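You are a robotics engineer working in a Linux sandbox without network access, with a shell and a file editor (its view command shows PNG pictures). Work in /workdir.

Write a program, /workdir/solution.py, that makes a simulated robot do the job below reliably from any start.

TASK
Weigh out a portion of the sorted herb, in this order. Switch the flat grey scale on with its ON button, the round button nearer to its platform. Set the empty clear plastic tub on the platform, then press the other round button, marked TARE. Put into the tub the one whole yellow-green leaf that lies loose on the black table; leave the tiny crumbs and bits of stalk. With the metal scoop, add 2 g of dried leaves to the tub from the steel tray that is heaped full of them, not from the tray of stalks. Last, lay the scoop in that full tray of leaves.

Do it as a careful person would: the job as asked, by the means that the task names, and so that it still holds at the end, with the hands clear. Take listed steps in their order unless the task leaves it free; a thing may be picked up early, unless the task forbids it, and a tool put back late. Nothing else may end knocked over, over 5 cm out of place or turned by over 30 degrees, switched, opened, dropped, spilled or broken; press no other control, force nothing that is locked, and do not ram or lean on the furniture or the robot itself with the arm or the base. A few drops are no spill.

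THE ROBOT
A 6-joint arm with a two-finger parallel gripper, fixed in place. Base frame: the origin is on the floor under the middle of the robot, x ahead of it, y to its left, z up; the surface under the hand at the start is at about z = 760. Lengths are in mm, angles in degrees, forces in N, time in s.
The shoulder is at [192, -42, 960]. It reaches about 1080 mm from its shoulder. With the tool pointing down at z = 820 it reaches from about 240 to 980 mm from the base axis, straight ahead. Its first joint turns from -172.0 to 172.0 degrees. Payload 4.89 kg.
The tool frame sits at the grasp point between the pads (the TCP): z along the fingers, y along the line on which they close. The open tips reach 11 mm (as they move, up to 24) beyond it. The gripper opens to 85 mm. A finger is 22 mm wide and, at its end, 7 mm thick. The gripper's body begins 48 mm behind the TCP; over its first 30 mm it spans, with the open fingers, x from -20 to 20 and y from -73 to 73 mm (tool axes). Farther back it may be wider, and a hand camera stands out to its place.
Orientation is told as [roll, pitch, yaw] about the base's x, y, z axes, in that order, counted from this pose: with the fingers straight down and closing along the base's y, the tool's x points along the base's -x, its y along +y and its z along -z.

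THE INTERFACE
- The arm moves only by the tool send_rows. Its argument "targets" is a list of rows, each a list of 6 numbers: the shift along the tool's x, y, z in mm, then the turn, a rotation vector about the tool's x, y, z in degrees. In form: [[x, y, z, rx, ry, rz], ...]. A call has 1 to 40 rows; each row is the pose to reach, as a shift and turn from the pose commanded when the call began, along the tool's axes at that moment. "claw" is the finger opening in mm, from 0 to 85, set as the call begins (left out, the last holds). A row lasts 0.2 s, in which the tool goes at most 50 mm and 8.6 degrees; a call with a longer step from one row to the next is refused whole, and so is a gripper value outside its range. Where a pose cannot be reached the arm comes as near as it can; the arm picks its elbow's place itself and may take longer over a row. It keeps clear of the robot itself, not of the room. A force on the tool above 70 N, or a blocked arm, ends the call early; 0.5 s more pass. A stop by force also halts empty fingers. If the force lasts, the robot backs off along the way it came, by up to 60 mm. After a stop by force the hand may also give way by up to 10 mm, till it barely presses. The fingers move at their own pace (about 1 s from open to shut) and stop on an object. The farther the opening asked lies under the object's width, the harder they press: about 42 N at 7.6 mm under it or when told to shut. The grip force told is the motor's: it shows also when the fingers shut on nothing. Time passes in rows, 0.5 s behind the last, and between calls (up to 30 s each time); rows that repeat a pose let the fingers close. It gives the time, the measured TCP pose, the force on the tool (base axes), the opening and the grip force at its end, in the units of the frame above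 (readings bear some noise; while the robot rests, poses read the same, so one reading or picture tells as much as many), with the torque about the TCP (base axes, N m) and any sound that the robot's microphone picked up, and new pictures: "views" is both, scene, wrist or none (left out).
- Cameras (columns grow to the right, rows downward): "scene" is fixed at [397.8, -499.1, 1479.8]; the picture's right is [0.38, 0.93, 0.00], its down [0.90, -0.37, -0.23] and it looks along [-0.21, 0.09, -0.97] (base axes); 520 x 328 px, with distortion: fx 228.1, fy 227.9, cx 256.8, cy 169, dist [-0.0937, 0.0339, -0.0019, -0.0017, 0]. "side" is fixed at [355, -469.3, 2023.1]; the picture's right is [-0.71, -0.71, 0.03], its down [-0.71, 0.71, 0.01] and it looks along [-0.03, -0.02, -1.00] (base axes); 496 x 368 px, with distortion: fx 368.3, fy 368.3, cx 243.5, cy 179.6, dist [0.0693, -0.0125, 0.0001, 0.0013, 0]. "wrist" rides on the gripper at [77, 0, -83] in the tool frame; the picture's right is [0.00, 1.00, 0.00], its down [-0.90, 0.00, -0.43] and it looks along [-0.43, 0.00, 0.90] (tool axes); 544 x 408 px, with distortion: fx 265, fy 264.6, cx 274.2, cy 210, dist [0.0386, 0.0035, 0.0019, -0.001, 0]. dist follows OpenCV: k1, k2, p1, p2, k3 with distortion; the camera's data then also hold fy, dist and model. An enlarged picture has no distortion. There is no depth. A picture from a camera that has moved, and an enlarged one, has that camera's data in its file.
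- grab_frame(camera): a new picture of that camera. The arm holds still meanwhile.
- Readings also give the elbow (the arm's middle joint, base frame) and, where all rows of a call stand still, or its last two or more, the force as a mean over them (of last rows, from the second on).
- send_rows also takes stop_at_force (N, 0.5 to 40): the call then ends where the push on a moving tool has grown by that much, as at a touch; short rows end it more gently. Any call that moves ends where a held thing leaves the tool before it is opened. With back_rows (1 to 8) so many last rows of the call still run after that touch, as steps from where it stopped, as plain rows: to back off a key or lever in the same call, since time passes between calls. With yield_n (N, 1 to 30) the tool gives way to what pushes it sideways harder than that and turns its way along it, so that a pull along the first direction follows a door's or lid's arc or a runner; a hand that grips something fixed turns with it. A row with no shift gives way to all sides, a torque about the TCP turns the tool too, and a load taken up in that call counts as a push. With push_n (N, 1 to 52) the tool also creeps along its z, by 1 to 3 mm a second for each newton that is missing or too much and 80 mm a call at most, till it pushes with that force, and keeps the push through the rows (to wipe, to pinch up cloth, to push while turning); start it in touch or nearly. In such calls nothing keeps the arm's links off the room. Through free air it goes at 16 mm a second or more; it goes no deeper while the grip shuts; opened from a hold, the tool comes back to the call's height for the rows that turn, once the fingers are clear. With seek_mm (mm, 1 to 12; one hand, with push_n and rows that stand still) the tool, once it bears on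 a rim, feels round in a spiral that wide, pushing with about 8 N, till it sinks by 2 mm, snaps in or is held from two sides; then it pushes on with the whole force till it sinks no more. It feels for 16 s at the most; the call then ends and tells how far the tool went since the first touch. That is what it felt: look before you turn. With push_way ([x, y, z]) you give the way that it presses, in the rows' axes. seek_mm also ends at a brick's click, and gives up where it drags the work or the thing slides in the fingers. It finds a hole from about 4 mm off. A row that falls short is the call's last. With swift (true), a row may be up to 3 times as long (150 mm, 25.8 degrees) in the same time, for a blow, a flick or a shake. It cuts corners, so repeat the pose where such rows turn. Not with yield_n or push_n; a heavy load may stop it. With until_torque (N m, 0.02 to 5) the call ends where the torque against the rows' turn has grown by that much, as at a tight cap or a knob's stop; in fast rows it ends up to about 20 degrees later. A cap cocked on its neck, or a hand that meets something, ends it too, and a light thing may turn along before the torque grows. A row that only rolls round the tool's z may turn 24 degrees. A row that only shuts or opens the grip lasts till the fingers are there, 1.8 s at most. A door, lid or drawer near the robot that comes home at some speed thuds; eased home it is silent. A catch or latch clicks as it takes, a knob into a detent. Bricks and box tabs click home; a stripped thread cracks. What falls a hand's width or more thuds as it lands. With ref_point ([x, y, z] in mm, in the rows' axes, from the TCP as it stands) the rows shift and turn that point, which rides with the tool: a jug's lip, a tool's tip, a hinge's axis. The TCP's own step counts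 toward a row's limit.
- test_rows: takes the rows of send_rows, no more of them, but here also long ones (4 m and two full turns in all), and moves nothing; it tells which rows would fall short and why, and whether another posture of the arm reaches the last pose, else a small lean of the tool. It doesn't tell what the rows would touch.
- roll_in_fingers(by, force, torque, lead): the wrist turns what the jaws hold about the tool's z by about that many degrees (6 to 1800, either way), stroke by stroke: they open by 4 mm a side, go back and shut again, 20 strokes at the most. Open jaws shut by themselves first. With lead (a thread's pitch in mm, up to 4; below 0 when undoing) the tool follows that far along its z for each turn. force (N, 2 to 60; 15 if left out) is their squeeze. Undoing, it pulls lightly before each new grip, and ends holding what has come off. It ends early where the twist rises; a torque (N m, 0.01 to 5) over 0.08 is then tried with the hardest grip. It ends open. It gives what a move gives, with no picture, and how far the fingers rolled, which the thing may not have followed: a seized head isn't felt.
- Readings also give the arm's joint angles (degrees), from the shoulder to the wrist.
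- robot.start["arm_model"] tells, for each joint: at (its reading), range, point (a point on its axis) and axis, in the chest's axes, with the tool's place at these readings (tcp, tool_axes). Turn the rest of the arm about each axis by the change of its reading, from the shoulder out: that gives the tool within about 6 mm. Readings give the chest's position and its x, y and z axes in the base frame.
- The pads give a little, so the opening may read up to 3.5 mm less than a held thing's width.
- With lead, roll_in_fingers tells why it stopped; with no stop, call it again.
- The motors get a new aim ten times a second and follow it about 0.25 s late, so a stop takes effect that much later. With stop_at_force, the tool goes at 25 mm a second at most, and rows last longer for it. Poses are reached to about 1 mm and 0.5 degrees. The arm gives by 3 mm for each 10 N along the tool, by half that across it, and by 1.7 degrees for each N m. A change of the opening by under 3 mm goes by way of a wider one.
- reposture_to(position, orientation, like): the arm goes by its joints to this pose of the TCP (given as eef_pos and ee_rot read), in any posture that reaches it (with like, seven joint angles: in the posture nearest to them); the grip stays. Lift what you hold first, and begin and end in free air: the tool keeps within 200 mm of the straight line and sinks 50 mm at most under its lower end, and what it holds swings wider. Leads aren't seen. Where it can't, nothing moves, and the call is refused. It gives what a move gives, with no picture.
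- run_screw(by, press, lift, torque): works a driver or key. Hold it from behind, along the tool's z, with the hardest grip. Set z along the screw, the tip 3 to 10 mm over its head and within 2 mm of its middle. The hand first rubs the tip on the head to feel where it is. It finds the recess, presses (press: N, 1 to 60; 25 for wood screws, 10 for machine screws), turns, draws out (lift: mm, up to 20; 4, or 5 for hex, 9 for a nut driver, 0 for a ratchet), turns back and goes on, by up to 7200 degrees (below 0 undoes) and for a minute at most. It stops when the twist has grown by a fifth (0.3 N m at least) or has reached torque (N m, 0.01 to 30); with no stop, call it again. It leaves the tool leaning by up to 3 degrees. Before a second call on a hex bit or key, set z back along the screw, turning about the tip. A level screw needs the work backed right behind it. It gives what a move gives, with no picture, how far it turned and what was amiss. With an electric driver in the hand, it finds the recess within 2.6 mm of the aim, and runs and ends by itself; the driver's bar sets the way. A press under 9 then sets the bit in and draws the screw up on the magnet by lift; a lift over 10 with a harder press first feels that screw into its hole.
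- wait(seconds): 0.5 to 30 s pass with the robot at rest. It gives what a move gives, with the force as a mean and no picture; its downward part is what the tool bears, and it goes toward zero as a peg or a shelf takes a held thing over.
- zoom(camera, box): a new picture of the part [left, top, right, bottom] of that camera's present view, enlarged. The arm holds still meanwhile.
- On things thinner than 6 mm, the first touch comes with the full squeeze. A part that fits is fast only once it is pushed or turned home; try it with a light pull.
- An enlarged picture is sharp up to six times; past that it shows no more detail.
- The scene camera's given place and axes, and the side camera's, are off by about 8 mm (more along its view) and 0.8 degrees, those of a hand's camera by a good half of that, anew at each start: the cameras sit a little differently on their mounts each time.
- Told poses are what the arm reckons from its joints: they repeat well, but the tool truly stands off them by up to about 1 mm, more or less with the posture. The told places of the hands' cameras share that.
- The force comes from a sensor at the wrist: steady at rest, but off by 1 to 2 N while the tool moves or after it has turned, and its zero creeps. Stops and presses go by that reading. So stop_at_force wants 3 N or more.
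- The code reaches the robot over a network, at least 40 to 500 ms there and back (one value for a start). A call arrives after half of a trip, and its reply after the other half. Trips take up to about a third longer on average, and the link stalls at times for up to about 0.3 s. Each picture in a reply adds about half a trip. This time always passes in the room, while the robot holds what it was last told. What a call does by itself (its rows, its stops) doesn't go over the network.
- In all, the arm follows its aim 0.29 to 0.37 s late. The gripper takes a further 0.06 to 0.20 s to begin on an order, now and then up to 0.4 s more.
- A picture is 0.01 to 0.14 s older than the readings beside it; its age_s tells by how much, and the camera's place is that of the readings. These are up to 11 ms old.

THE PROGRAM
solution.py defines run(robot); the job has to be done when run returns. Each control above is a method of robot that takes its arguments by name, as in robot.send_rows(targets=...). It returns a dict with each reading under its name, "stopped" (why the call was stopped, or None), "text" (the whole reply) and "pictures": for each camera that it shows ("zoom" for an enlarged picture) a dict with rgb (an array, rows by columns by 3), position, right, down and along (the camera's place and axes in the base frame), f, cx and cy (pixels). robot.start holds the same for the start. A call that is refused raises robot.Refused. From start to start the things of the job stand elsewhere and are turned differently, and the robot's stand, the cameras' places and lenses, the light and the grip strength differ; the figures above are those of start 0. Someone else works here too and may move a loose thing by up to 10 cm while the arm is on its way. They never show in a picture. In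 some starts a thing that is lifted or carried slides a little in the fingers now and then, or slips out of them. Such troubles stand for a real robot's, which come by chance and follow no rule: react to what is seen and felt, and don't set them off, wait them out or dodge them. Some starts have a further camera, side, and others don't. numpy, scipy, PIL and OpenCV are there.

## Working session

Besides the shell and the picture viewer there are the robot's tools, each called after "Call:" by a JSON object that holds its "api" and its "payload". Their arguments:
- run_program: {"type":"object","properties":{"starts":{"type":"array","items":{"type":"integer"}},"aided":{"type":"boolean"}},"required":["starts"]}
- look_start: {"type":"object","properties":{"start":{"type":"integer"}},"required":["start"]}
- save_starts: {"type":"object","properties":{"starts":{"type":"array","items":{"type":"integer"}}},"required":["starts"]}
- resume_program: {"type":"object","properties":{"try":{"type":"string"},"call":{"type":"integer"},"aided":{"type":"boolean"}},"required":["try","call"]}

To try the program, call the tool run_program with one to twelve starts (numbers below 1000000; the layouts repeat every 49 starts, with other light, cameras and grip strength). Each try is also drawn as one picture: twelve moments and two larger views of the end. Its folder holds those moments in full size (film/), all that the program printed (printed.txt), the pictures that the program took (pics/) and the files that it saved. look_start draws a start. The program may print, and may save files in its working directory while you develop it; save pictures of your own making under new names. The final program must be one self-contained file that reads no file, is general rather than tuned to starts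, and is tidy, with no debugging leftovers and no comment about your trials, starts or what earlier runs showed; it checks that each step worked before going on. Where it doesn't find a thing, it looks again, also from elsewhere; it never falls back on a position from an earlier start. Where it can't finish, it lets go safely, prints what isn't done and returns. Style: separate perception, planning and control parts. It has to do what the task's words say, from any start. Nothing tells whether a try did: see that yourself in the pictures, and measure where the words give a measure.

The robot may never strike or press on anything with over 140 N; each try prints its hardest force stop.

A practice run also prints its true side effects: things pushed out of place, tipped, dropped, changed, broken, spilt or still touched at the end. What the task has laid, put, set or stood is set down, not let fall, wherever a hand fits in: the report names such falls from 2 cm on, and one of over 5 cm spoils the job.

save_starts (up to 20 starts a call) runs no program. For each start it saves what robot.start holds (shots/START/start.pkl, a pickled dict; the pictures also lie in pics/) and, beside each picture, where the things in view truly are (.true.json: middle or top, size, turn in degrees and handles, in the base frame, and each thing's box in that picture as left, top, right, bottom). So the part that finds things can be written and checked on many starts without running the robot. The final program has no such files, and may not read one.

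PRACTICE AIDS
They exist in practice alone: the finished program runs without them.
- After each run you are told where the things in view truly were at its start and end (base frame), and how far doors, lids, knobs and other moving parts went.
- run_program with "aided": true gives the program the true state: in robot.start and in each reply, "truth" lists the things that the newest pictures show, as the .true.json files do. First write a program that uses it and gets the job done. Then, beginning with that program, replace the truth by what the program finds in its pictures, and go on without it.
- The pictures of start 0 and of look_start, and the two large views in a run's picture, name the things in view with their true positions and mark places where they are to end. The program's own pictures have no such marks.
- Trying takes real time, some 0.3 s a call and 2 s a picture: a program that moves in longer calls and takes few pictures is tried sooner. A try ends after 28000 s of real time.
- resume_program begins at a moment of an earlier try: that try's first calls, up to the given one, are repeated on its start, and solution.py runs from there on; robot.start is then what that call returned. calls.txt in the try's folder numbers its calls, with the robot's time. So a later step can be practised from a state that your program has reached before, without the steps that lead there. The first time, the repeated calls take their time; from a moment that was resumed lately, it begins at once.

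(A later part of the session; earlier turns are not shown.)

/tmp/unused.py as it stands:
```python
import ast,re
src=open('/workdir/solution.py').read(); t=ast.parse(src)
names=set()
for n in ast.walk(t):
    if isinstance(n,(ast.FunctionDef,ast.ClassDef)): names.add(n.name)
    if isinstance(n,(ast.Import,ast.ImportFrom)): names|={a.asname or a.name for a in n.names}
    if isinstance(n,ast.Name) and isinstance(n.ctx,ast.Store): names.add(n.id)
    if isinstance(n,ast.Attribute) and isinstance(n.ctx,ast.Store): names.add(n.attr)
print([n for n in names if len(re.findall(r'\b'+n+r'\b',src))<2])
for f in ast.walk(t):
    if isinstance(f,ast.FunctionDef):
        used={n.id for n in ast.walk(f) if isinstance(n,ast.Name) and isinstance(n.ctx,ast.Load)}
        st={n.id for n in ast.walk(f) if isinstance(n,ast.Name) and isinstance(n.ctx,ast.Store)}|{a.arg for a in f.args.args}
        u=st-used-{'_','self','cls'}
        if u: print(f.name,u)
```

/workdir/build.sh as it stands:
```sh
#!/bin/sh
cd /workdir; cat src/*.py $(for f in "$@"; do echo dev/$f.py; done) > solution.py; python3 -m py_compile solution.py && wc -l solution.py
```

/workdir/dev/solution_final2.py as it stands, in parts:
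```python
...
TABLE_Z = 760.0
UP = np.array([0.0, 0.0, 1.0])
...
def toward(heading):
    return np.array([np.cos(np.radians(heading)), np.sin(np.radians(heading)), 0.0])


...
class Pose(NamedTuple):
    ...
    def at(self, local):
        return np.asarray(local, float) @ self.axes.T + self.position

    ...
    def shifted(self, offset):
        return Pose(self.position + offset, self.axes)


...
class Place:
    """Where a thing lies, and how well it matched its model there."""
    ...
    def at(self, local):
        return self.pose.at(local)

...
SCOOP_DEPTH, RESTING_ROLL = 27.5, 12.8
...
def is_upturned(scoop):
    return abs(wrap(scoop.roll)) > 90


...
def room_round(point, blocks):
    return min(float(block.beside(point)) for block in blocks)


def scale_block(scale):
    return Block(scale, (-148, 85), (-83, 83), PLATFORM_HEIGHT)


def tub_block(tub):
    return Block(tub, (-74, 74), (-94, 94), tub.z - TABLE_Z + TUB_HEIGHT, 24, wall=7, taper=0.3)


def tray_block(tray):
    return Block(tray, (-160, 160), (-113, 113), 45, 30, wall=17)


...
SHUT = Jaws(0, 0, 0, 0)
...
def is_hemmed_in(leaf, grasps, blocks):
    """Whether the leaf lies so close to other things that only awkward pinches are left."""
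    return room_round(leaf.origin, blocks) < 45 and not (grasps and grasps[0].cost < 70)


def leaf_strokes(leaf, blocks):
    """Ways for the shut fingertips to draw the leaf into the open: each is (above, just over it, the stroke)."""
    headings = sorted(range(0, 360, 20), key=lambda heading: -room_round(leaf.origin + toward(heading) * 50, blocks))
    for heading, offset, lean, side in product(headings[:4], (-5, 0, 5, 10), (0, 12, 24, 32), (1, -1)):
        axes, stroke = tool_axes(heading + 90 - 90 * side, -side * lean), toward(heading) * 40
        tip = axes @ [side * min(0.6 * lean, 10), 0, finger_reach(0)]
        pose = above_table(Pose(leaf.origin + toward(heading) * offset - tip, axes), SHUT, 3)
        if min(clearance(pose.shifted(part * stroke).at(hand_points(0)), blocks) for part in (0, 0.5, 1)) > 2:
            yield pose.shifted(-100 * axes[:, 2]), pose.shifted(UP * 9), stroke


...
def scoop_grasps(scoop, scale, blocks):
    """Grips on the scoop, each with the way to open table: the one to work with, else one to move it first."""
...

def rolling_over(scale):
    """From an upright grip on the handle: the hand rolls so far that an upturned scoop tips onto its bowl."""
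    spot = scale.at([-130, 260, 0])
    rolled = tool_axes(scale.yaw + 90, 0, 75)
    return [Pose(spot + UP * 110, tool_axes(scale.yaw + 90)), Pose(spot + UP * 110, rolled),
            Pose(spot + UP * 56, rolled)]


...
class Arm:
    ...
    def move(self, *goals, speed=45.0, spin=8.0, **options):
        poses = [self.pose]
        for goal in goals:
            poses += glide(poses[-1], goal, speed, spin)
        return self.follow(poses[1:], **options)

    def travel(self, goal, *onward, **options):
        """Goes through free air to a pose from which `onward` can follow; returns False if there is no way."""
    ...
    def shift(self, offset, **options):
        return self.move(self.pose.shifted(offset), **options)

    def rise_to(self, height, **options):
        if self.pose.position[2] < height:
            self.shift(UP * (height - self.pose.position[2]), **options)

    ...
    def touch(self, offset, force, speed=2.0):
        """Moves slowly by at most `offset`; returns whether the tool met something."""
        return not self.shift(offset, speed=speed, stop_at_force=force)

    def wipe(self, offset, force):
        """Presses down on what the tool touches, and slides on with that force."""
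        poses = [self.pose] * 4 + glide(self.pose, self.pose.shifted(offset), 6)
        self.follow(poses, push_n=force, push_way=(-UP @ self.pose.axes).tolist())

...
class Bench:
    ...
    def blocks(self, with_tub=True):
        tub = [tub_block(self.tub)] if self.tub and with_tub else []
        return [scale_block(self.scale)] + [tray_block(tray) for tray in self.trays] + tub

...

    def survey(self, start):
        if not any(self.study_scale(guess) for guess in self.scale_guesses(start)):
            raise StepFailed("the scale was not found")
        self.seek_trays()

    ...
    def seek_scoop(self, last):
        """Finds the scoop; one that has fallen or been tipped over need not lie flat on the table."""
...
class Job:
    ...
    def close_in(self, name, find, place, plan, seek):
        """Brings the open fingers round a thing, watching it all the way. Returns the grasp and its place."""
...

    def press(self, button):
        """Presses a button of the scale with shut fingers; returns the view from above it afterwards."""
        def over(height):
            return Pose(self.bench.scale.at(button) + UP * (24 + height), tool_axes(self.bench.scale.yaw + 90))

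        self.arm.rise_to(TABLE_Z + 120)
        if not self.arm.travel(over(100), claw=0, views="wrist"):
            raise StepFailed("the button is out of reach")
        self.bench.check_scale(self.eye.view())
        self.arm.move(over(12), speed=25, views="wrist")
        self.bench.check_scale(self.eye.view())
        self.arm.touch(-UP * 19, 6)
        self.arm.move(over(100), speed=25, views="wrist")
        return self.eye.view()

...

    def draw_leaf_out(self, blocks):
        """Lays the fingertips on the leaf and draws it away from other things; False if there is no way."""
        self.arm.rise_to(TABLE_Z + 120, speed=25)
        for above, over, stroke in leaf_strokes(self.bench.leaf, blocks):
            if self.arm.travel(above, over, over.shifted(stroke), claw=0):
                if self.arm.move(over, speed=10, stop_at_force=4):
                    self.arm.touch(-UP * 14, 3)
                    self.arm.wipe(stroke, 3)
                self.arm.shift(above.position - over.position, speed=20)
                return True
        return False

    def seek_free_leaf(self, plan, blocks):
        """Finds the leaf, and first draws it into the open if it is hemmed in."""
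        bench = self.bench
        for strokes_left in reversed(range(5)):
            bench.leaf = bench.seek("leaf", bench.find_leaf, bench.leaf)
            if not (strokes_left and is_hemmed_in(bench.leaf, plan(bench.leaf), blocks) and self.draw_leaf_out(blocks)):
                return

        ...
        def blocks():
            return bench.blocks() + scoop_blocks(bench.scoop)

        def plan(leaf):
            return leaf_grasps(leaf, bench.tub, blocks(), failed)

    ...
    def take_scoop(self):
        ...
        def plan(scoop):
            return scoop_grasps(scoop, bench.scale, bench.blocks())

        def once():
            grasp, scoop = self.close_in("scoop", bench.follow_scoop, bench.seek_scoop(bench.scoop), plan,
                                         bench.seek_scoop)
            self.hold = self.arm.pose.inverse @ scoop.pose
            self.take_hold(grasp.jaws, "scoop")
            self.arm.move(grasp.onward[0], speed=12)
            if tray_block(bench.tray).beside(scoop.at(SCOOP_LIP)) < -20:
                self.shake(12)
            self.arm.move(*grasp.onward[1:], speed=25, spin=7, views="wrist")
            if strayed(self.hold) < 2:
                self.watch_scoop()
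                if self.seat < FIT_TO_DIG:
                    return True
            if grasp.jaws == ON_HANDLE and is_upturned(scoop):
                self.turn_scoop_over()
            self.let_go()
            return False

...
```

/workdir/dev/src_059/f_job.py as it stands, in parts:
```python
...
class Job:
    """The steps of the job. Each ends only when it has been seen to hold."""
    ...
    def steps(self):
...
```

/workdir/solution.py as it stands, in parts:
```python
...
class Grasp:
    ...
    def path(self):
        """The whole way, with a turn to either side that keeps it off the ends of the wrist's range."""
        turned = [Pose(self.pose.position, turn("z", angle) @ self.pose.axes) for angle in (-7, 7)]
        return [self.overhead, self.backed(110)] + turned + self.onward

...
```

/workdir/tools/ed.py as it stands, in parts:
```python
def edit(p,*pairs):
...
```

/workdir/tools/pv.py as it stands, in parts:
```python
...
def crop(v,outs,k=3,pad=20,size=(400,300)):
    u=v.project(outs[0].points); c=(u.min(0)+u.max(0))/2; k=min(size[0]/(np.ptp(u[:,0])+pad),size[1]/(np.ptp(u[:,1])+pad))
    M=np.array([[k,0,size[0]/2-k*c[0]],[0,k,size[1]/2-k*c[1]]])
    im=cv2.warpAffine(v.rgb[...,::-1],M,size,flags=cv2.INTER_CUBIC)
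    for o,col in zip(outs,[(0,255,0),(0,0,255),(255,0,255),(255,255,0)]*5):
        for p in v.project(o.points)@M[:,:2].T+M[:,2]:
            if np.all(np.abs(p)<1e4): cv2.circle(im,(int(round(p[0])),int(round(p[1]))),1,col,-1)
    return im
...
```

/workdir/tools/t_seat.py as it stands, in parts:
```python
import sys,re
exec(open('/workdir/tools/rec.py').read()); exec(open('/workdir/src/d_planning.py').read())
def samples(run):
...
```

View /tmp/m81.png

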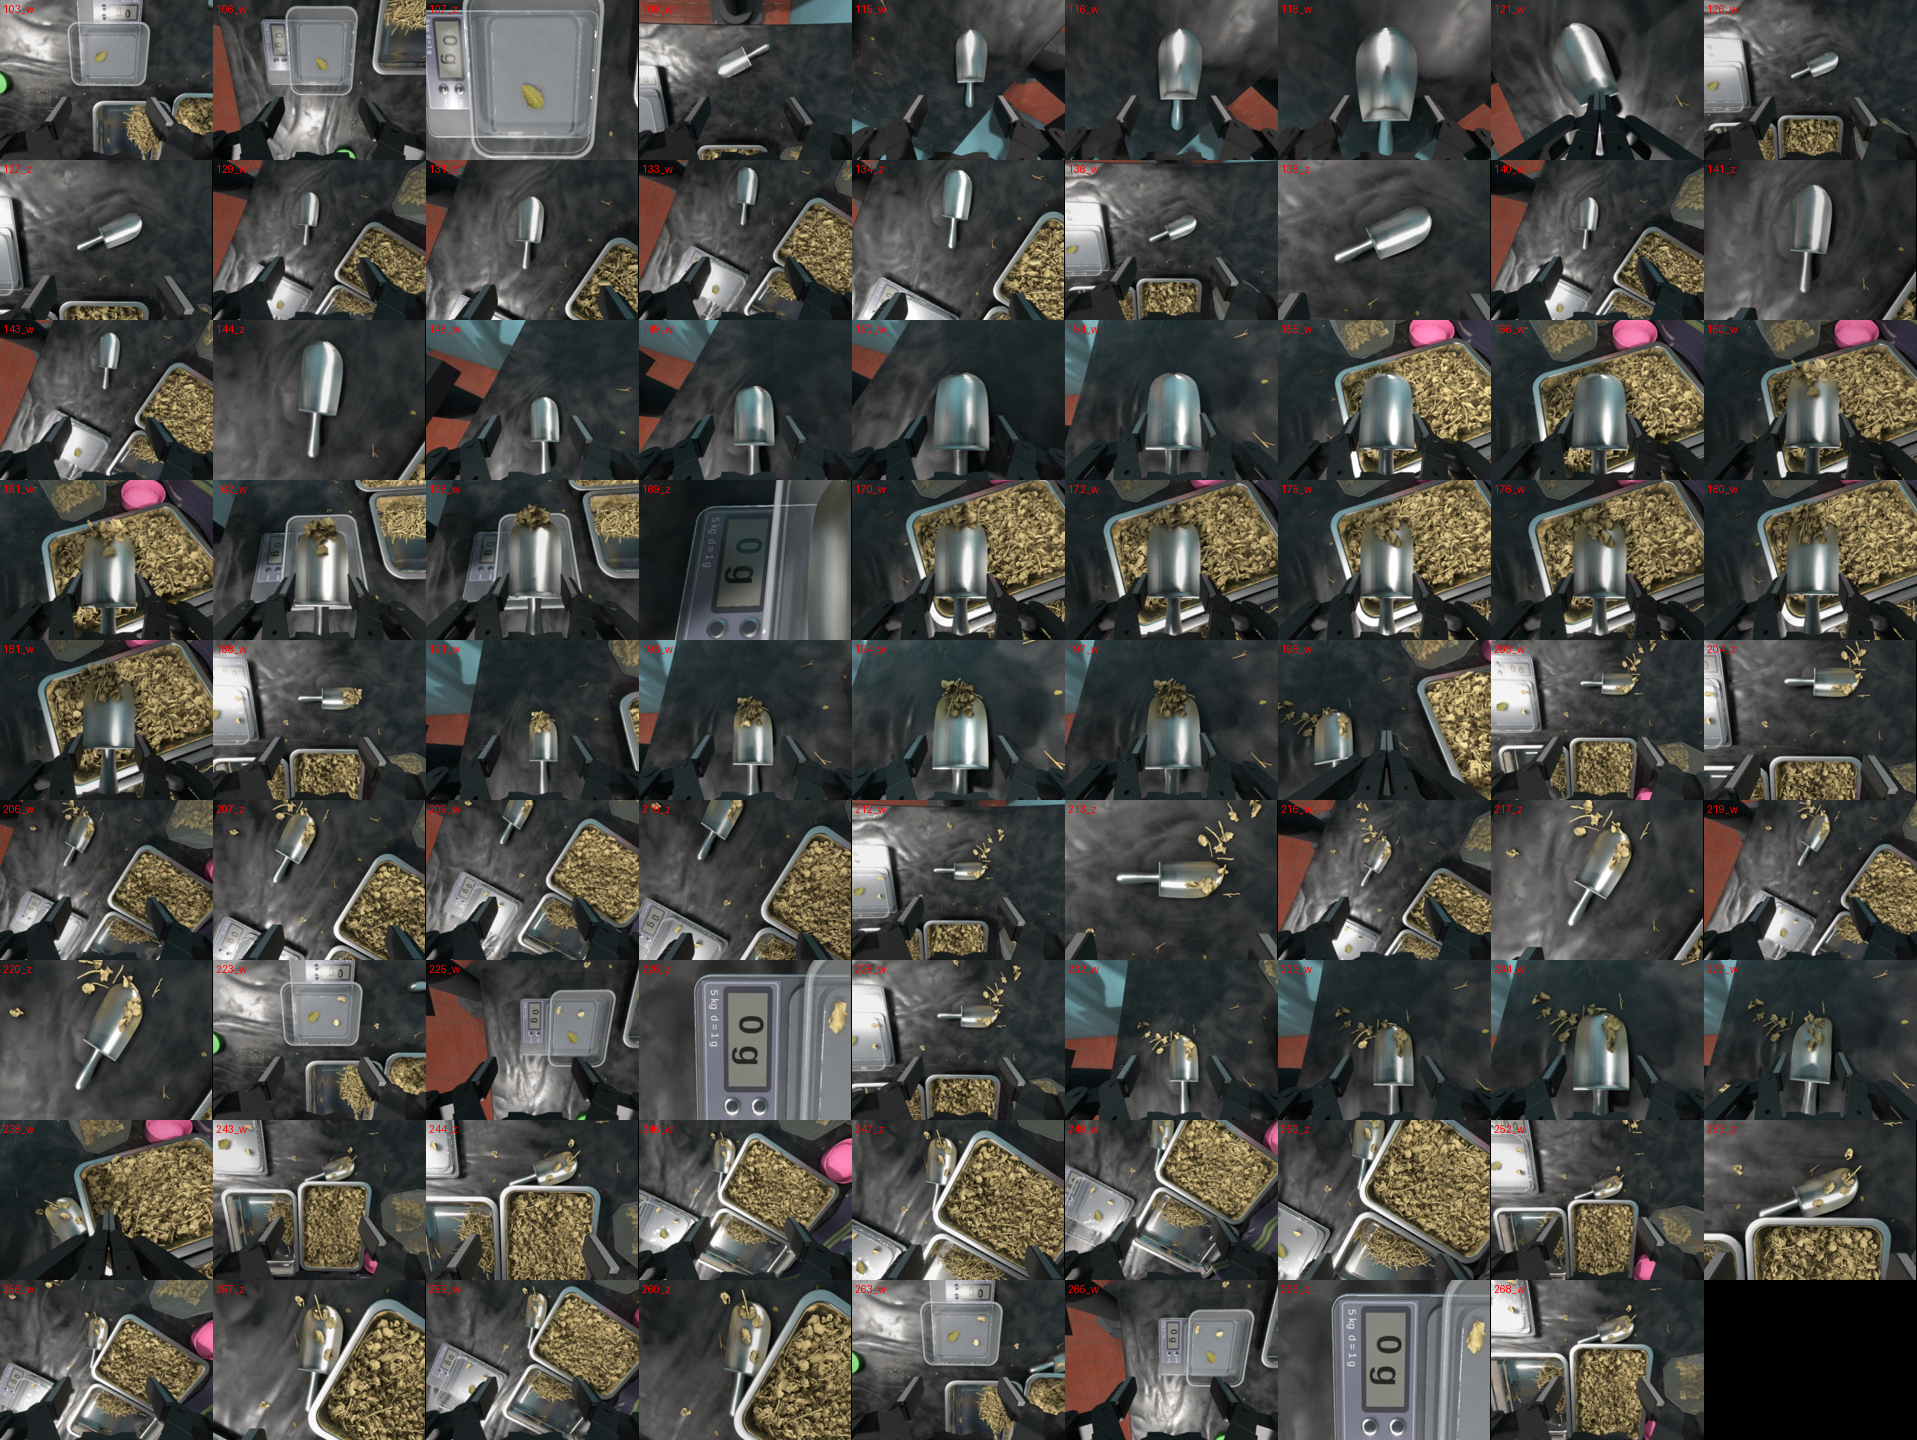

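```bash
cd /workdir && grep -n "SCOOP_DEPTH =\|SCOOP_DEPTH,.*=\|def is_upturned" -A2 src/c_things.py | head -20 && python3 - <<'E'
exec(open('/workdir/tools/ed.py').read())
edit('d_planning.py',
 ('''def leaf_strokes(leaf, blocks):
    """Ways for the shut fingertips to draw the leaf into the open: each is (above, just over it, the stroke)."""
    headings = sorted(range(0, 360, 20), key=lambda heading: -room_round(leaf.origin + toward(heading) * 50, blocks))''',
  '''def drawing_strokes(spot, blocks):
    """Ways for the shut fingertips to draw a spot into the open: each is (above, just over it, the stroke)."""
    headings = sorted(range(0, 360, 20), key=lambda heading: -room_round(spot + toward(heading) * 50, blocks))'''),
 ('Pose(leaf.origin + toward(heading) * offset - tip, axes), SHUT, 3)','Pose(spot + toward(heading) * offset - tip, axes), SHUT, 3)'),
 ('''def rolling_over(scale):''','''def spot_on_bowl(scoop):
    """Where a fingertip from above meets the scoop's bowl."""
    return scoop.at([30, 0, 0]) + UP * (SCOOP_DEPTH if is_upturned(scoop) else 5 - SCOOP_DEPTH)


def rolling_over(scale):'''))
old='''    def draw_leaf_out(self, blocks):
        """Lays the fingertips on the leaf and draws it away from other things; False if there is no way."""
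        self.arm.rise_to(TABLE_Z + 120, speed=25)
        for above, over, stroke in leaf_strokes(self.bench.leaf, blocks):
            if self.arm.travel(above, over, over.shifted(stroke), claw=0):
                if self.arm.move(over, speed=10, stop_at_force=4):
                    self.arm.touch(-UP * 14, 3)
                    self.arm.wipe(stroke, 3)
                self.arm.shift(above.position - over.position, speed=20)
                return True
        return False

'''
new=old.replace('draw_leaf_out(self, blocks)','draw_out(self, spot, blocks)').replace('Lays the fingertips on the leaf and','Lays the fingertips on a thing and').replace('leaf_strokes(self.bench.leaf, blocks)','drawing_strokes(spot, blocks)')
edit('f_job.py',(old,''),
 ('    def press(self, button):', new+'    def press(self, button):'),
 ('''            if not (strokes_left and is_hemmed_in(bench.leaf, plan(bench.leaf), blocks) and self.draw_leaf_out(blocks)):
''','''            hemmed_in = strokes_left and is_hemmed_in(bench.leaf, plan(bench.leaf), blocks)
            if not (hemmed_in and self.draw_out(bench.leaf.origin, blocks)):
'''),
 ('''            grasp, scoop = self.close_in("scoop", bench.follow_scoop, bench.seek_scoop(bench.scoop), plan,
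                                         bench.seek_scoop)
''','''            grasp, scoop = self.close_in("scoop", bench.follow_scoop, seek_free(bench.scoop), plan, seek_free)
'''),
 ('''            return scoop_grasps(scoop, bench.scale, bench.blocks())

''','''            return scoop_grasps(scoop, bench.scale, bench.blocks())

        def seek_free(last):
            """Finds the scoop, and first draws it into the open if no finger fits beside it."""
            scoop = bench.seek_scoop(last)
            for _ in range(3):
                spot = spot_on_bowl(scoop)
                if not bench.is_beside_something(spot) or plan(scoop) or not self.draw_out(spot, bench.blocks()):
                    break
                scoop = bench.seek_scoop(scoop)
            return scoop

'''),
 ('''    def survey(self, start):
''','''    def is_beside_something(self, point):
        return 0 < room_round(point, self.blocks()) < 70

    def survey(self, start):
'''))
E
./build.sh; diff dev/solution_final2.py solution.py | grep -c '^[<>]'; cat tools/t_cal.py | head -20; cat dev/x12.py; ls runs/059_start81/pics | head -24 | tr '\n' ' '
```

```text
29:SCOOP_DEPTH, RESTING_ROLL = 27.5, 12.8
30-SCOOP_RIM = np.array([[0, -30, 0]] + [[59.5 + 42.5 * np.cos(a) ** 0.72, 30 * np.sin(a), -19.7 * np.cos(a) ** 0.86]
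31-                                      for a in np.radians(np.linspace(-89.9, 89.9, 25))] + [[0, 30, 0]])
--
123:def is_upturned(scoop):
124-    return abs(wrap(scoop.roll)) > 90
125-
1990 solution.py
56
import sys,json,glob,os,re,time
exec(open('/workdir/tools/load.py').read()) if False else None
exec(''.join(open(f).read() for f in sorted(glob.glob('/workdir/src/*.py'))))
from PIL import Image
def load(p):
    j=json.load(open(p[:-4]+'.json')); j['rgb']=np.array(Image.open(p).convert('RGB'))
    ax=np.column_stack([j['right'],j['down'],j['along']]); c=np.array([[0,1,0],[-.9,0,-.43],[-.43,0,.9]]).T
    R=Rotation.from_matrix(ax@np.linalg.inv(c)).as_matrix(); tool=Pose(np.array(j['position'])-R@LENS_IN_TOOL,R)
    return View(j,tool,85)
if __name__=='__main__':
    run=sys.argv[1]; ps=sorted(glob.glob(f'runs/{run}/pics/*_wrist.png'))[2:7]; views=[load(p) for p in ps]
    sc=Place(*map(float,sys.argv[2:4]),yaw=float(sys.argv[4]))
    for p,v in zip(ps,views):
        f=find_scale(v,sc,130); print(p[-14:],f, refine([v],SCALE,f,z=10) if f else None)
    print(calibrate(views,f))


_run=run
def run(robot): _run(Spy(robot))
000_scene.json 000_scene.png 000_side.json 000_side.png 000_wrist.json 000_wrist.png 004_wrist.json 004_wrist.png 007_wrist.json 007_wrist.png 009_wrist.json 009_wrist.png 012_wrist.json 012_wrist.png 014_wrist.json 014_wrist.png 017_wrist.json 017_wrist.png 020_wrist.json 020_wrist.png 021_zoom.json 021_zoom.png 023_wrist.json 023_wrist.png 
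```

```bash
cd /workdir && sed -i 's/return 0 < room_round(point, self.blocks()) < 70/return 0 < room_round(point, self.blocks()) < 100/' src/f_job.py && cat > dev/st2.py <<'E'

_steps=Job.steps.fget
def _restore(s):
    b=s.bench; b.tub=replace(b.scale,z=781.); b.scoop=Place(650,30,787,yaw=100); b.scoop_astray=True; s.digs=3
    s.leaf_in_tub=np.array([0,-22.,0])
_draw=Job.draw_out
def _d(s,spot,blocks):
    print('draw',s.arm.reply['time_s'],spot.round(),s.bench.scoop); r=_draw(s,spot,blocks); print(' ->',r); return r
Job.draw_out=_d
Job.steps=property(lambda s:_steps(s)[:1]+(("state",lambda:_restore(s)),)+_steps(s)[5:])
E
./build.sh st2 && python3 - <<'E'
exec(''.join(open(f).read() for f in sorted(__import__('glob').glob('/workdir/src/*.py'))))
import time
scale=Place(581,-250,yaw=0); blocks=[scale_block(scale),tray_block(Place(841,44,yaw=0)),tray_block(Place(866,-185,yaw=0)),tub_block(replace(scale,z=781.))]
sc=Place(651,14,TABLE_Z+SCOOP_DEPTH,109)
for k in range(3):
    t=time.time(); g=scoop_grasps(sc,scale,blocks); print(sc,len(g),g[0].cost if g else None,round(time.time()-t,2))
    sp=spot_on_bowl(sc); a,o,st=next(drawing_strokes(sp,blocks)); print(sp.round(),room_round(sp,blocks),o.position.round(),st.round())
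    sc=replace(sc,x=sc.x+st[0],y=sc.y+st[1])
E
```

```text
2000 solution.py
Place(x=651, y=14, z=787.5, yaw=109, pitch=0.0, roll=0.0, score=0.0) 0 None 0.12
[641.  42. 765.] 39.767044633714704 [646.  42. 799.] [-40.   0.   0.]
Place(x=np.float64(611.0), y=np.float64(14.000000000000005), z=787.5, yaw=109, pitch=0.0, roll=0.0, score=0.0) 132 150.0 2.54
[601.  42. 765.] 79.7670446337147 [606.  42. 799.] [-40.   0.   0.]
Place(x=np.float64(571.0), y=np.float64(14.00000000000001), z=787.5, yaw=109, pitch=0.0, roll=0.0, score=0.0) 135 0 1.82
[561.  42. 765.] 119.7670446337147 [566.  42. 799.] [-40.   0.   0.]
```

Call:
{"api": "resume_program", "payload": {"try": "059_start81", "call": 228}}

```text
start 81: the program ran to its end; ended at 752 s after 139 calls; force stops 0; side effects: none; picture: runs/060_start81/film.png
truly, at the start (base frame, mm): scale power button middle [484.0, -265.0, 777.0], slid to -0.0 (shut 0.0, open 2.0); weighing tub middle [395.0, -510.0, 782.0], turned 81.0 degrees; scale platform top [581.0, -250.0, 781.0], turned -90.0 degrees; scale tare button middle [462.0, -265.0, 777.0], slid to -0.0 (shut 0.0, open 2.0); stemmed leaf middle [527.0, 130.0, 763.0], turned 129.0 degrees; tea scoop middle [415.0, 74.0, 777.0], turned 117.0 degrees; herb tray middle [841.0, 44.0, 782.0], turned -90.0 degrees; herb tray top [841.0, 44.0, 763.0], turned -90.0 degrees; kitchen scale middle [550.0, -250.0, 770.0], turned -90.0 degrees
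truly, at the end (base frame, mm): scale power button middle [484.0, -265.0, 777.0], slid to -0.0 (shut 0.0, open 2.0); weighing tub middle [583.0, -252.0, 803.0], turned 0.0 degrees; scale platform top [581.0, -250.0, 781.0], turned -90.0 degrees; scale tare button middle [462.0, -265.0, 777.0], slid to -0.0 (shut 0.0, open 2.0); stemmed leaf middle [584.0, -276.0, 787.0], turned 129.0 degrees; tea scoop middle [819.0, 38.0, 788.0], turned -150.0 degrees; herb tray middle [841.0, 44.0, 782.0], turned -90.0 degrees; herb tray top [841.0, 44.0, 763.0], turned -90.0 degrees; kitchen scale middle [550.0, -250.0, 770.0], turned -90.0 degrees; stalk end middle [652.0, -152.0, 761.0], turned 60.0 degrees; leaf crumb middle [672.0, -90.0, 761.0], turned -40.0 degrees; small screw lid middle [660.0, -590.0, 767.0], turned -90.0 degrees
truly, parts that move: scale power button slides from 0 (shut) to 2 (open) mm: -0 at the start, -0 to 1.2 on the way, -0 at the end; scale tare button slides from 0 (shut) to 2 (open) mm: -0 at the start, -0 to 1.2 on the way, -0 at the end; syrup pump slides from 0 (shut) to 13 (open) mm: -0 at the start, -0 to -0 on the way, -0 at the end
draw 525.9 [653.  42. 765.] Place(x=663.2872781800062, y=14.158605330026404, z=787.5, yaw=110.35078113270691, pitch=0.0, roll=8.987009636304995, score=0.5271264819957363)
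 -> True
Done: the leaf and 2 g of dried leaves are in the tub, and the scoop lies in the tray.
```

```bash
cd /workdir && ./build.sh && awk 'length>120' solution.py | wc -l && python3 /tmp/unused.py; grep -c "_restore\|leaf_strokes\|draw_leaf_out" solution.py; tail -16 solution.py; cp solution.py dev/solution_final3.py
```

```text
1990 solution.py
0
['__add__', '__matmul__']
0
            raise StepFailed(f"the display shows {shown} g" if shown != Portion.GRAMS else "the tub has shifted")


def run(robot):
    job = Job(robot)
    for number, (_, step) in enumerate(job.steps):
        try:
            step()
        except (StepFailed, Mishap, robot.Refused) as trouble:
            print(f"Stopped: {trouble}. Not done: {'; '.join(name for name, _ in job.steps[number:])}.")
            try:
                job.let_go()
            except (Mishap, robot.Refused) as further:
                print(f"The hand could not be taken clear: {further}.")
            return
    print("Done: the leaf and 2 g of dried leaves are in the tub, and the scoop lies in the tray.")
```

View /workdir/runs/060_start81/film.png

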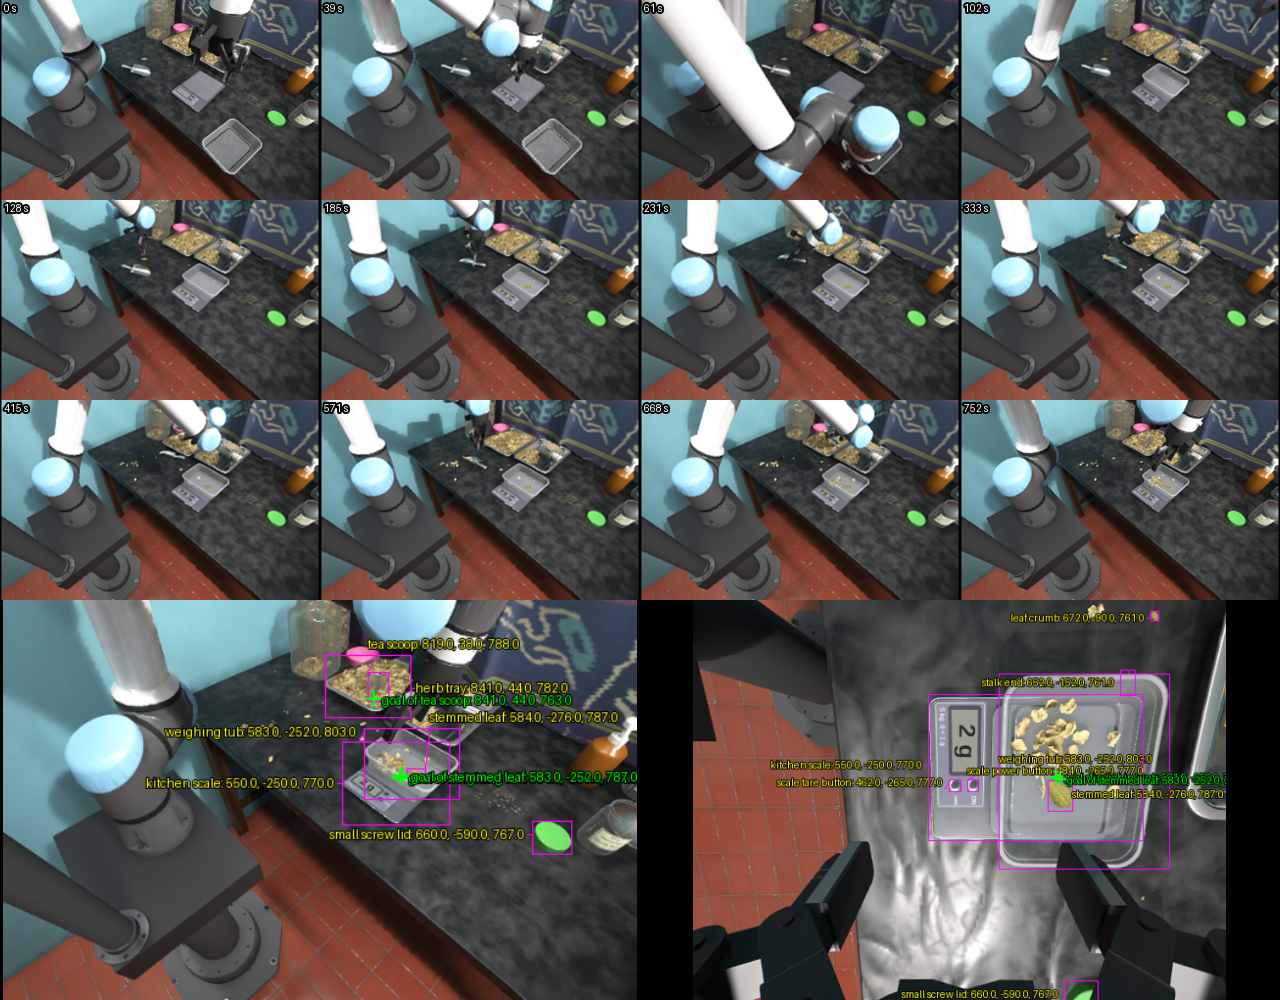

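Call:
{"api": "run_program", "payload": {"starts": [106,109,114,118,121,123,126,130]}}

```text
start 106: the program ran to its end; ended at 378 s after 215 calls; force stops 0; side effects: none; picture: runs/061_start106/film.png
truly, at the start (base frame, mm): scale power button middle [533.0, -315.0, 777.0], slid to -0.0 (shut 0.0, open 2.0); weighing tub middle [463.0, -588.0, 782.0], turned 158.0 degrees; scale platform top [631.0, -300.0, 781.0], turned -90.0 degrees; scale tare button middle [512.0, -315.0, 777.0], slid to -0.0 (shut 0.0, open 2.0); stemmed leaf middle [502.0, -174.0, 763.0], turned 22.0 degrees; tea scoop middle [590.0, 113.0, 777.0], turned -57.0 degrees; herb tray middle [891.0, -6.0, 782.0], turned -90.0 degrees; herb tray top [891.0, -6.0, 763.0], turned -90.0 degrees; kitchen scale middle [600.0, -300.0, 770.0], turned -90.0 degrees
truly, at the end (base frame, mm): scale power button middle [533.0, -315.0, 777.0], slid to -0.0 (shut 0.0, open 2.0); weighing tub middle [634.0, -301.0, 803.0], turned -180.0 degrees; scale platform top [631.0, -300.0, 781.0], turned -90.0 degrees; scale tare button middle [512.0, -315.0, 777.0], slid to -0.0 (shut 0.0, open 2.0); stemmed leaf middle [633.0, -323.0, 787.0], turned 22.0 degrees; tea scoop middle [873.0, -8.0, 793.0], turned -150.0 degrees; herb tray middle [891.0, -6.0, 782.0], turned -90.0 degrees; herb tray top [891.0, -6.0, 763.0], turned -90.0 degrees; kitchen scale middle [600.0, -300.0, 770.0], turned -90.0 degrees; stalk end middle [702.0, -202.0, 761.0], turned 60.0 degrees; leaf crumb middle [722.0, -140.0, 761.0], turned -40.0 degrees; small screw lid middle [710.0, -640.0, 767.0], turned -90.0 degrees; stalk tray middle [916.0, -236.0, 782.0], turned -90.0 degrees
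truly, parts that move: scale power button slides from 0 (shut) to 2 (open) mm: -0 at the start, -0 to 1.3 on the way, -0 at the end; scale tare button slides from 0 (shut) to 2 (open) mm: -0 at the start, -0 to 1.3 on the way, -0 at the end; syrup pump slides from 0 (shut) to 13 (open) mm: -0 at the start, -0 to -0 on the way, -0 at the end
Done: the leaf and 2 g of dried leaves are in the tub, and the scoop lies in the tray.

start 109: the program ran to its end; ended at 455 s after 225 calls; force stops 0; side effects: none; picture: runs/061_start109/film.png
truly, at the start (base frame, mm): weighing tub middle [6.0, -637.0, 782.0], turned -92.0 degrees; scale platform top [305.0, -588.0, 781.0], turned -135.0 degrees; stemmed leaf middle [423.0, -432.0, 763.0], turned -34.0 degrees; tea scoop middle [620.0, -167.0, 777.0], turned 164.0 degrees; herb tray middle [697.0, -563.0, 782.0], turned -135.0 degrees; herb tray top [697.0, -563.0, 763.0], turned -135.0 degrees; stalk end middle [552.0, -422.0, 761.0], turned -100.0 degrees; leaf jar middle [834.0, -351.0, 886.0], turned -123.0 degrees; leaf crumb middle [482.0, -539.0, 761.0], turned -85.0 degrees
truly, at the end (base frame, mm): scale power button middle [226.0, -529.0, 777.0], slid to -0.0 (shut 0.0, open 2.0); weighing tub middle [303.0, -590.0, 803.0], turned 135.0 degrees; scale platform top [305.0, -588.0, 781.0], turned -135.0 degrees; scale tare button middle [210.0, -514.0, 777.0], slid to -0.0 (shut 0.0, open 2.0); stemmed leaf middle [285.0, -608.0, 787.0], turned -1.0 degrees; tea scoop middle [678.0, -549.0, 792.0], turned 162.0 degrees; herb tray middle [697.0, -563.0, 782.0], turned -135.0 degrees; herb tray top [697.0, -563.0, 763.0], turned -135.0 degrees; kitchen scale middle [283.0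, -566.0, 770.0], turned -135.0 degrees; stalk end middle [425.0, -569.0, 761.0], turned 15.0 degrees; leaf crumb middle [482.0, -539.0, 761.0], turned -85.0 degrees; small screw lid middle [120.0, -884.0, 767.0], turned -135.0 degrees
truly, parts that move: scale power button slides from 0 (shut) to 2 (open) mm: -0 at the start, -0 to 1.4 on the way, -0 at the end; scale tare button slides from 0 (shut) to 2 (open) mm: -0 at the start, -0 to 1.2 on the way, -0 at the end; syrup pump slides from 0 (shut) to 13 (open) mm: -0 at the start, -0 to -0 on the way, -0 at the end
Done: the leaf and 2 g of dried leaves are in the tub, and the scoop lies in the tray.

start 114: the program ran to its end; ended at 451 s after 223 calls; force stops 0; side effects: none; picture: runs/061_start114/film.png
truly, at the start (base frame, mm): scale power button middle [483.0, -215.0, 777.0], slid to -0.0 (shut 0.0, open 2.0); weighing tub middle [443.0, -550.0, 782.0], turned 159.0 degrees; scale platform top [581.0, -200.0, 781.0], turned -90.0 degrees; scale tare button middle [462.0, -215.0, 777.0], slid to -0.0 (shut 0.0, open 2.0); stemmed leaf middle [606.0, -37.0, 763.0], turned -14.0 degrees; tea scoop middle [455.0, 93.0, 777.0], turned 130.0 degrees; herb tray middle [841.0, 94.0, 782.0], turned -90.0 degrees; herb tray top [841.0, 94.0, 763.0], turned -90.0 degrees; leaf jar middle [788.0, 341.0, 886.0], turned -78.0 degrees
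truly, at the end (base frame, mm): scale power button middle [483.0, -215.0, 777.0], slid to -0.0 (shut 0.0, open 2.0); weighing tub middle [581.0, -200.0, 803.0], turned 180.0 degrees; scale platform top [581.0, -200.0, 781.0], turned -90.0 degrees; scale tare button middle [462.0, -215.0, 777.0], slid to -0.0 (shut 0.0, open 2.0); stemmed leaf middle [575.0, -228.0, 787.0], turned 14.0 degrees; tea scoop middle [821.0, 93.0, 790.0], turned -152.0 degrees; herb tray middle [841.0, 94.0, 782.0], turned -90.0 degrees; herb tray top [841.0, 94.0, 763.0], turned -90.0 degrees; kitchen scale middle [550.0, -200.0, 770.0], turned -90.0 degrees; stalk end middle [652.0, -102.0, 761.0], turned 60.0 degrees; leaf crumb middle [672.0, -40.0, 761.0], turned -40.0 degrees; small screw lid middle [660.0, -540.0, 767.0], turned -90.0 degrees
truly, parts that move: scale power button slides from 0 (shut) to 2 (open) mm: -0 at the start, -0 to 1.3 on the way, -0 at the end; scale tare button slides from 0 (shut) to 2 (open) mm: -0 at the start, -0 to 1.4 on the way, -0 at the end; syrup pump slides from 0 (shut) to 13 (open) mm: -0 at the start, -0 to -0 on the way, -0 at the end
Done: the leaf and 2 g of dried leaves are in the tub, and the scoop lies in the tray.

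start 118: the program ran to its end; ended at 409 s after 206 calls; force stops 0; side effects: none; picture: runs/061_start118/film.png
truly, at the start (base frame, mm): weighing tub middle [536.0, -638.0, 782.0], turned -39.0 degrees; scale platform top [631.0, -300.0, 781.0], turned -90.0 degrees; stemmed leaf middle [642.0, -12.0, 763.0], turned -29.0 degrees; tea scoop middle [560.0, 201.0, 777.0], turned -44.0 degrees; herb tray middle [891.0, -6.0, 782.0], turned -90.0 degrees; herb tray top [891.0, -6.0, 763.0], turned -90.0 degrees; leaf jar middle [838.0, 241.0, 886.0], turned -78.0 degrees; screw lid middle [988.0, 338.0, 1003.0], turned -82.0 degrees
truly, at the end (base frame, mm): scale power button middle [534.0, -315.0, 777.0], slid to -0.0 (shut 0.0, open 2.0); weighing tub middle [633.0, -301.0, 803.0], turned 0.0 degrees; scale platform top [631.0, -300.0, 781.0], turned -90.0 degrees; scale tare button middle [512.0, -315.0, 777.0], slid to -0.0 (shut 0.0, open 2.0); stemmed leaf middle [631.0, -323.0, 787.0], turned -26.0 degrees; tea scoop middle [874.0, -8.0, 792.0], turned -151.0 degrees; herb tray middle [891.0, -6.0, 782.0], turned -90.0 degrees; herb tray top [891.0, -6.0, 763.0], turned -90.0 degrees; kitchen scale middle [600.0, -300.0, 770.0], turned -90.0 degrees; stalk end middle [702.0, -202.0, 761.0], turned 60.0 degrees; leaf crumb middle [722.0, -140.0, 761.0], turned -40.0 degrees; small screw lid middle [710.0, -640.0, 767.0], turned -90.0 degrees; stalk tray middle [916.0, -235.0, 782.0], turned -90.0 degrees
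truly, parts that move: scale power button slides from 0 (shut) to 2 (open) mm: -0 at the start, -0 to 1.2 on the way, -0 at the end; scale tare button slides from 0 (shut) to 2 (open) mm: -0 at the start, -0 to 1.3 on the way, -0 at the end; syrup pump slides from 0 (shut) to 13 (open) mm: -0 at the start, -0 to -0 on the way, -0 at the end
Done: the leaf and 2 g of dried leaves are in the tub, and the scoop lies in the tray.

start 121: the program ran to its end; ended at 343 s after 160 calls; force stops 0; side effects: none; picture: runs/061_start121/film.png
truly, at the start (base frame, mm): weighing tub middle [484.0, -543.0, 782.0], turned -173.0 degrees; scale platform top [631.0, -250.0, 781.0], turned -90.0 degrees; stemmed leaf middle [555.0, -61.0, 763.0], turned -84.0 degrees; tea scoop middle [552.0, 155.0, 777.0], turned -47.0 degrees; herb tray middle [891.0, 44.0, 782.0], turned -90.0 degrees; herb tray top [891.0, 44.0, 763.0], turned -90.0 degrees; leaf jar middle [838.0, 291.0, 886.0], turned -78.0 degrees
truly, at the end (base frame, mm): scale power button middle [533.0, -265.0, 777.0], slid to -0.0 (shut 0.0, open 2.0); weighing tub middle [633.0, -251.0, 803.0], turned -180.0 degrees; scale platform top [631.0, -250.0, 781.0], turned -90.0 degrees; scale tare button middle [512.0, -265.0, 777.0], slid to -0.0 (shut 0.0, open 2.0); stemmed leaf middle [632.0, -272.0, 787.0], turned -86.0 degrees; tea scoop middle [873.0, 42.0, 791.0], turned -151.0 degrees; herb tray middle [891.0, 44.0, 782.0], turned -90.0 degrees; herb tray top [891.0, 44.0, 763.0], turned -90.0 degrees; kitchen scale middle [600.0, -250.0, 770.0], turned -90.0 degrees; stalk end middle [702.0, -152.0, 761.0], turned 60.0 degrees; leaf crumb middle [722.0, -90.0, 761.0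], turned -40.0 degrees; small screw lid middle [710.0, -590.0, 767.0], turned -90.0 degrees
truly, parts that move: scale power button slides from 0 (shut) to 2 (open) mm: -0 at the start, -0 to 1.2 on the way, -0 at the end; scale tare button slides from 0 (shut) to 2 (open) mm: -0 at the start, -0 to 1.2 on the way, -0 at the end; syrup pump slides from 0 (shut) to 13 (open) mm: -0 at the start, -0 to -0 on the way, -0 at the end
Done: the leaf and 2 g of dried leaves are in the tub, and the scoop lies in the tray.

start 123: the program ran to its end; ended at 618 s after 290 calls; force stops 0; side effects: none; picture: runs/061_start123/film.png
truly, at the start (base frame, mm): scale power button middle [483.0, -265.0, 777.0], slid to -0.0 (shut 0.0, open 2.0); weighing tub middle [428.0, -567.0, 782.0], turned -51.0 degrees; scale platform top [581.0, -250.0, 781.0], turned -90.0 degrees; scale tare button middle [462.0, -265.0, 777.0], slid to -0.0 (shut 0.0, open 2.0); stemmed leaf middle [544.0, 157.0, 763.0], turned -142.0 degrees; tea scoop middle [488.0, -33.0, 777.0], turned -87.0 degrees; herb tray middle [841.0, 44.0, 782.0], turned -90.0 degrees; herb tray top [841.0, 44.0, 763.0], turned -90.0 degrees; kitchen scale middle [550.0, -250.0, 770.0], turned -90.0 degrees
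truly, at the end (base frame, mm): scale power button middle [483.0, -265.0, 777.0], slid to -0.0 (shut 0.0, open 2.0); weighing tub middle [583.0, -249.0, 803.0], turned 0.0 degrees; scale platform top [581.0, -250.0, 781.0], turned -90.0 degrees; scale tare button middle [462.0, -265.0, 777.0], slid to -0.0 (shut 0.0, open 2.0); stemmed leaf middle [584.0, -281.0, 787.0], turned -154.0 degrees; tea scoop middle [821.0, 43.0, 790.0], turned -153.0 degrees; herb tray middle [841.0, 44.0, 782.0], turned -90.0 degrees; herb tray top [841.0, 44.0, 763.0], turned -90.0 degrees; kitchen scale middle [550.0, -250.0, 770.0], turned -90.0 degrees; stalk end middle [652.0, -152.0, 761.0], turned 60.0 degrees; leaf crumb middle [672.0, -90.0, 761.0], turned -40.0 degrees; small screw lid middle [660.0, -590.0, 767.0], turned -90.0 degrees
truly, parts that move: scale power button slides from 0 (shut) to 2 (open) mm: -0 at the start, -0 to 1.2 on the way, -0 at the end; scale tare button slides from 0 (shut) to 2 (open) mm: -0 at the start, -0 to 1.2 on the way, -0 at the end; syrup pump slides from 0 (shut) to 13 (open) mm: -0 at the start, -0 to -0 on the way, -0 at the end
Done: the leaf and 2 g of dried leaves are in the tub, and the scoop lies in the tray.

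start 126: the program ran to its end; ended at 352 s after 198 calls; force stops 0; side effects: none; picture: runs/061_start126/film.png
truly, at the start (base frame, mm): scale power button middle [226.0, -600.0, 777.0], slid to -0.0 (shut 0.0, open 2.0); weighing tub middle [20.0, -730.0, 782.0], turned 120.0 degrees; scale platform top [305.0, -658.0, 781.0], turned -135.0 degrees; scale tare button middle [210.0, -584.0, 777.0], slid to -0.0 (shut 0.0, open 2.0); stemmed leaf middle [394.0, -467.0, 763.0], turned 102.0 degrees; tea scoop middle [590.0, -189.0, 777.0], turned -173.0 degrees; herb tray middle [697.0, -634.0, 782.0], turned -135.0 degrees; herb tray top [697.0, -634.0, 763.0], turned -135.0 degrees; kitchen scale middle [283.0, -636.0, 770.0], turned -135.0 degrees; stalk end middle [425.0, -639.0, 761.0], turned 15.0 degrees
truly, at the end (base frame, mm): scale power button middle [226.0, -600.0, 777.0], slid to -0.0 (shut 0.0, open 2.0); weighing tub middle [305.0, -660.0, 803.0], turned 135.0 degrees; scale platform top [305.0, -658.0, 781.0], turned -135.0 degrees; scale tare button middle [210.0, -584.0, 777.0], slid to -0.0 (shut 0.0, open 2.0); stemmed leaf middle [289.0, -679.0, 787.0], turned 110.0 degrees; tea scoop middle [683.0, -624.0, 792.0], turned 165.0 degrees; herb tray middle [697.0, -634.0, 782.0], turned -135.0 degrees; herb tray top [697.0, -634.0, 763.0], turned -135.0 degrees; kitchen scale middle [283.0, -636.0, 770.0], turned -135.0 degrees; stalk end middle [425.0, -639.0, 761.0], turned 15.0 degrees; leaf crumb middle [482.0, -609.0, 761.0], turned -85.0 degrees; small screw lid middle [120.0, -955.0, 767.0], turned -135.0 degrees
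truly, parts that move: scale power button slides from 0 (shut) to 2 (open) mm: -0 at the start, -0 to 1.4 on the way, -0 at the end; scale tare button slides from 0 (shut) to 2 (open) mm: -0 at the start, -0 to 1.2 on the way, -0 at the end; syrup pump slides from 0 (shut) to 13 (open) mm: -0 at the start, -0 to -0 on the way, -0 at the end
Done: the leaf and 2 g of dried leaves are in the tub, and the scoop lies in the tray.

start 130: the program ran to its end; ended at 454 s after 186 calls; force stops 0; side effects: none; picture: runs/061_start130/film.png
truly, at the start (base frame, mm): scale power button middle [484.0, -265.0, 777.0], slid to -0.0 (shut 0.0, open 2.0); weighing tub middle [395.0, -510.0, 782.0], turned 81.0 degrees; scale platform top [581.0, -250.0, 781.0], turned -90.0 degrees; scale tare button middle [462.0, -265.0, 777.0], slid to -0.0 (shut 0.0, open 2.0); stemmed leaf middle [527.0, 130.0, 763.0], turned 129.0 degrees; tea scoop middle [415.0, 74.0, 777.0], turned 117.0 degrees; herb tray middle [841.0, 44.0, 782.0], turned -90.0 degrees; herb tray top [841.0, 44.0, 763.0], turned -90.0 degrees; kitchen scale middle [550.0, -250.0, 770.0], turned -90.0 degrees
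truly, at the end (base frame, mm): scale power button middle [484.0, -265.0, 777.0], slid to -0.0 (shut 0.0, open 2.0); weighing tub middle [583.0, -251.0, 803.0], turned 1.0 degrees; scale platform top [581.0, -250.0, 781.0], turned -90.0 degrees; scale tare button middle [462.0, -265.0, 777.0], slid to -0.0 (shut 0.0, open 2.0); stemmed leaf middle [586.0, -275.0, 787.0], turned 130.0 degrees; tea scoop middle [823.0, 45.0, 791.0], turned -152.0 degrees; herb tray middle [841.0, 44.0, 782.0], turned -90.0 degrees; herb tray top [841.0, 44.0, 763.0], turned -90.0 degrees; kitchen scale middle [550.0, -250.0, 770.0], turned -90.0 degrees; stalk end middle [652.0, -152.0, 761.0], turned 60.0 degrees; leaf crumb middle [672.0, -90.0, 761.0], turned -40.0 degrees; small screw lid middle [660.0, -590.0, 767.0], turned -90.0 degrees; stalk tray middle [866.0, -185.0, 782.0], turned -90.0 degrees
truly, parts that move: scale power button slides from 0 (shut) to 2 (open) mm: -0 at the start, -0 to 1.2 on the way, -0 at the end; scale tare button slides from 0 (shut) to 2 (open) mm: -0 at the start, -0 to 1.3 on the way, -0 at the end; syrup pump slides from 0 (shut) to 13 (open) mm: -0 at the start, -0 to -0 on the way, -0 at the end
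Done: the leaf and 2 g of dried leaves are in the tub, and the scoop lies in the tray.
```

```bash
cd /workdir && cmp solution.py dev/solution_final3.py && echo same && cat > /tmp/ends.py <<'E'
from PIL import Image, ImageDraw
import glob,os
S=[106,109,114,118,121,123,126,130]
for k in range(2):
    im=Image.new('RGB',(1280,1600))
    for i,s in enumerate(S[4*k:4*k+4]):
        f=Image.open(f'runs/061_start{s}/film.png').convert('RGB')
        c=f.crop((0,f.height-400,1280,f.height)); ImageDraw.Draw(c).text((5,5),str(s),fill='yellow')
        im.paste(c,(0,400*i))
    im.save(f'/tmp/ends{k}.png')
# wrist pictures of the scoop phase, to see slips
for k in range(2):
    rows=[]
    for s in S[4*k:4*k+4]:
        fs=sorted(glob.glob(f'runs/061_start{s}/pics/*_wrist.png'))[8:]
        rows.append((s,fs))
    W,H,C=104,78,19
    n=sum((len(fs)+C-1)//C for _,fs in rows)
    im=Image.new('RGB',(W*C,H*n+40)); y=0
    for s,fs in rows:
        for i,f in enumerate(fs):
            g=Image.open(f).convert('RGB').resize((W,H),Image.LANCZOS)
            ImageDraw.Draw(g).text((2,2),(f'S{s} ' if i==0 else '')+os.path.basename(f)[:3],fill='red')
            im.paste(g,(W*(i%C),y+H*(i//C)))
        y+=H*((len(fs)+C-1)//C)+10
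    im.save(f'/tmp/wr{k}.png')
E
python3 /tmp/ends.py
```

```text
same
```

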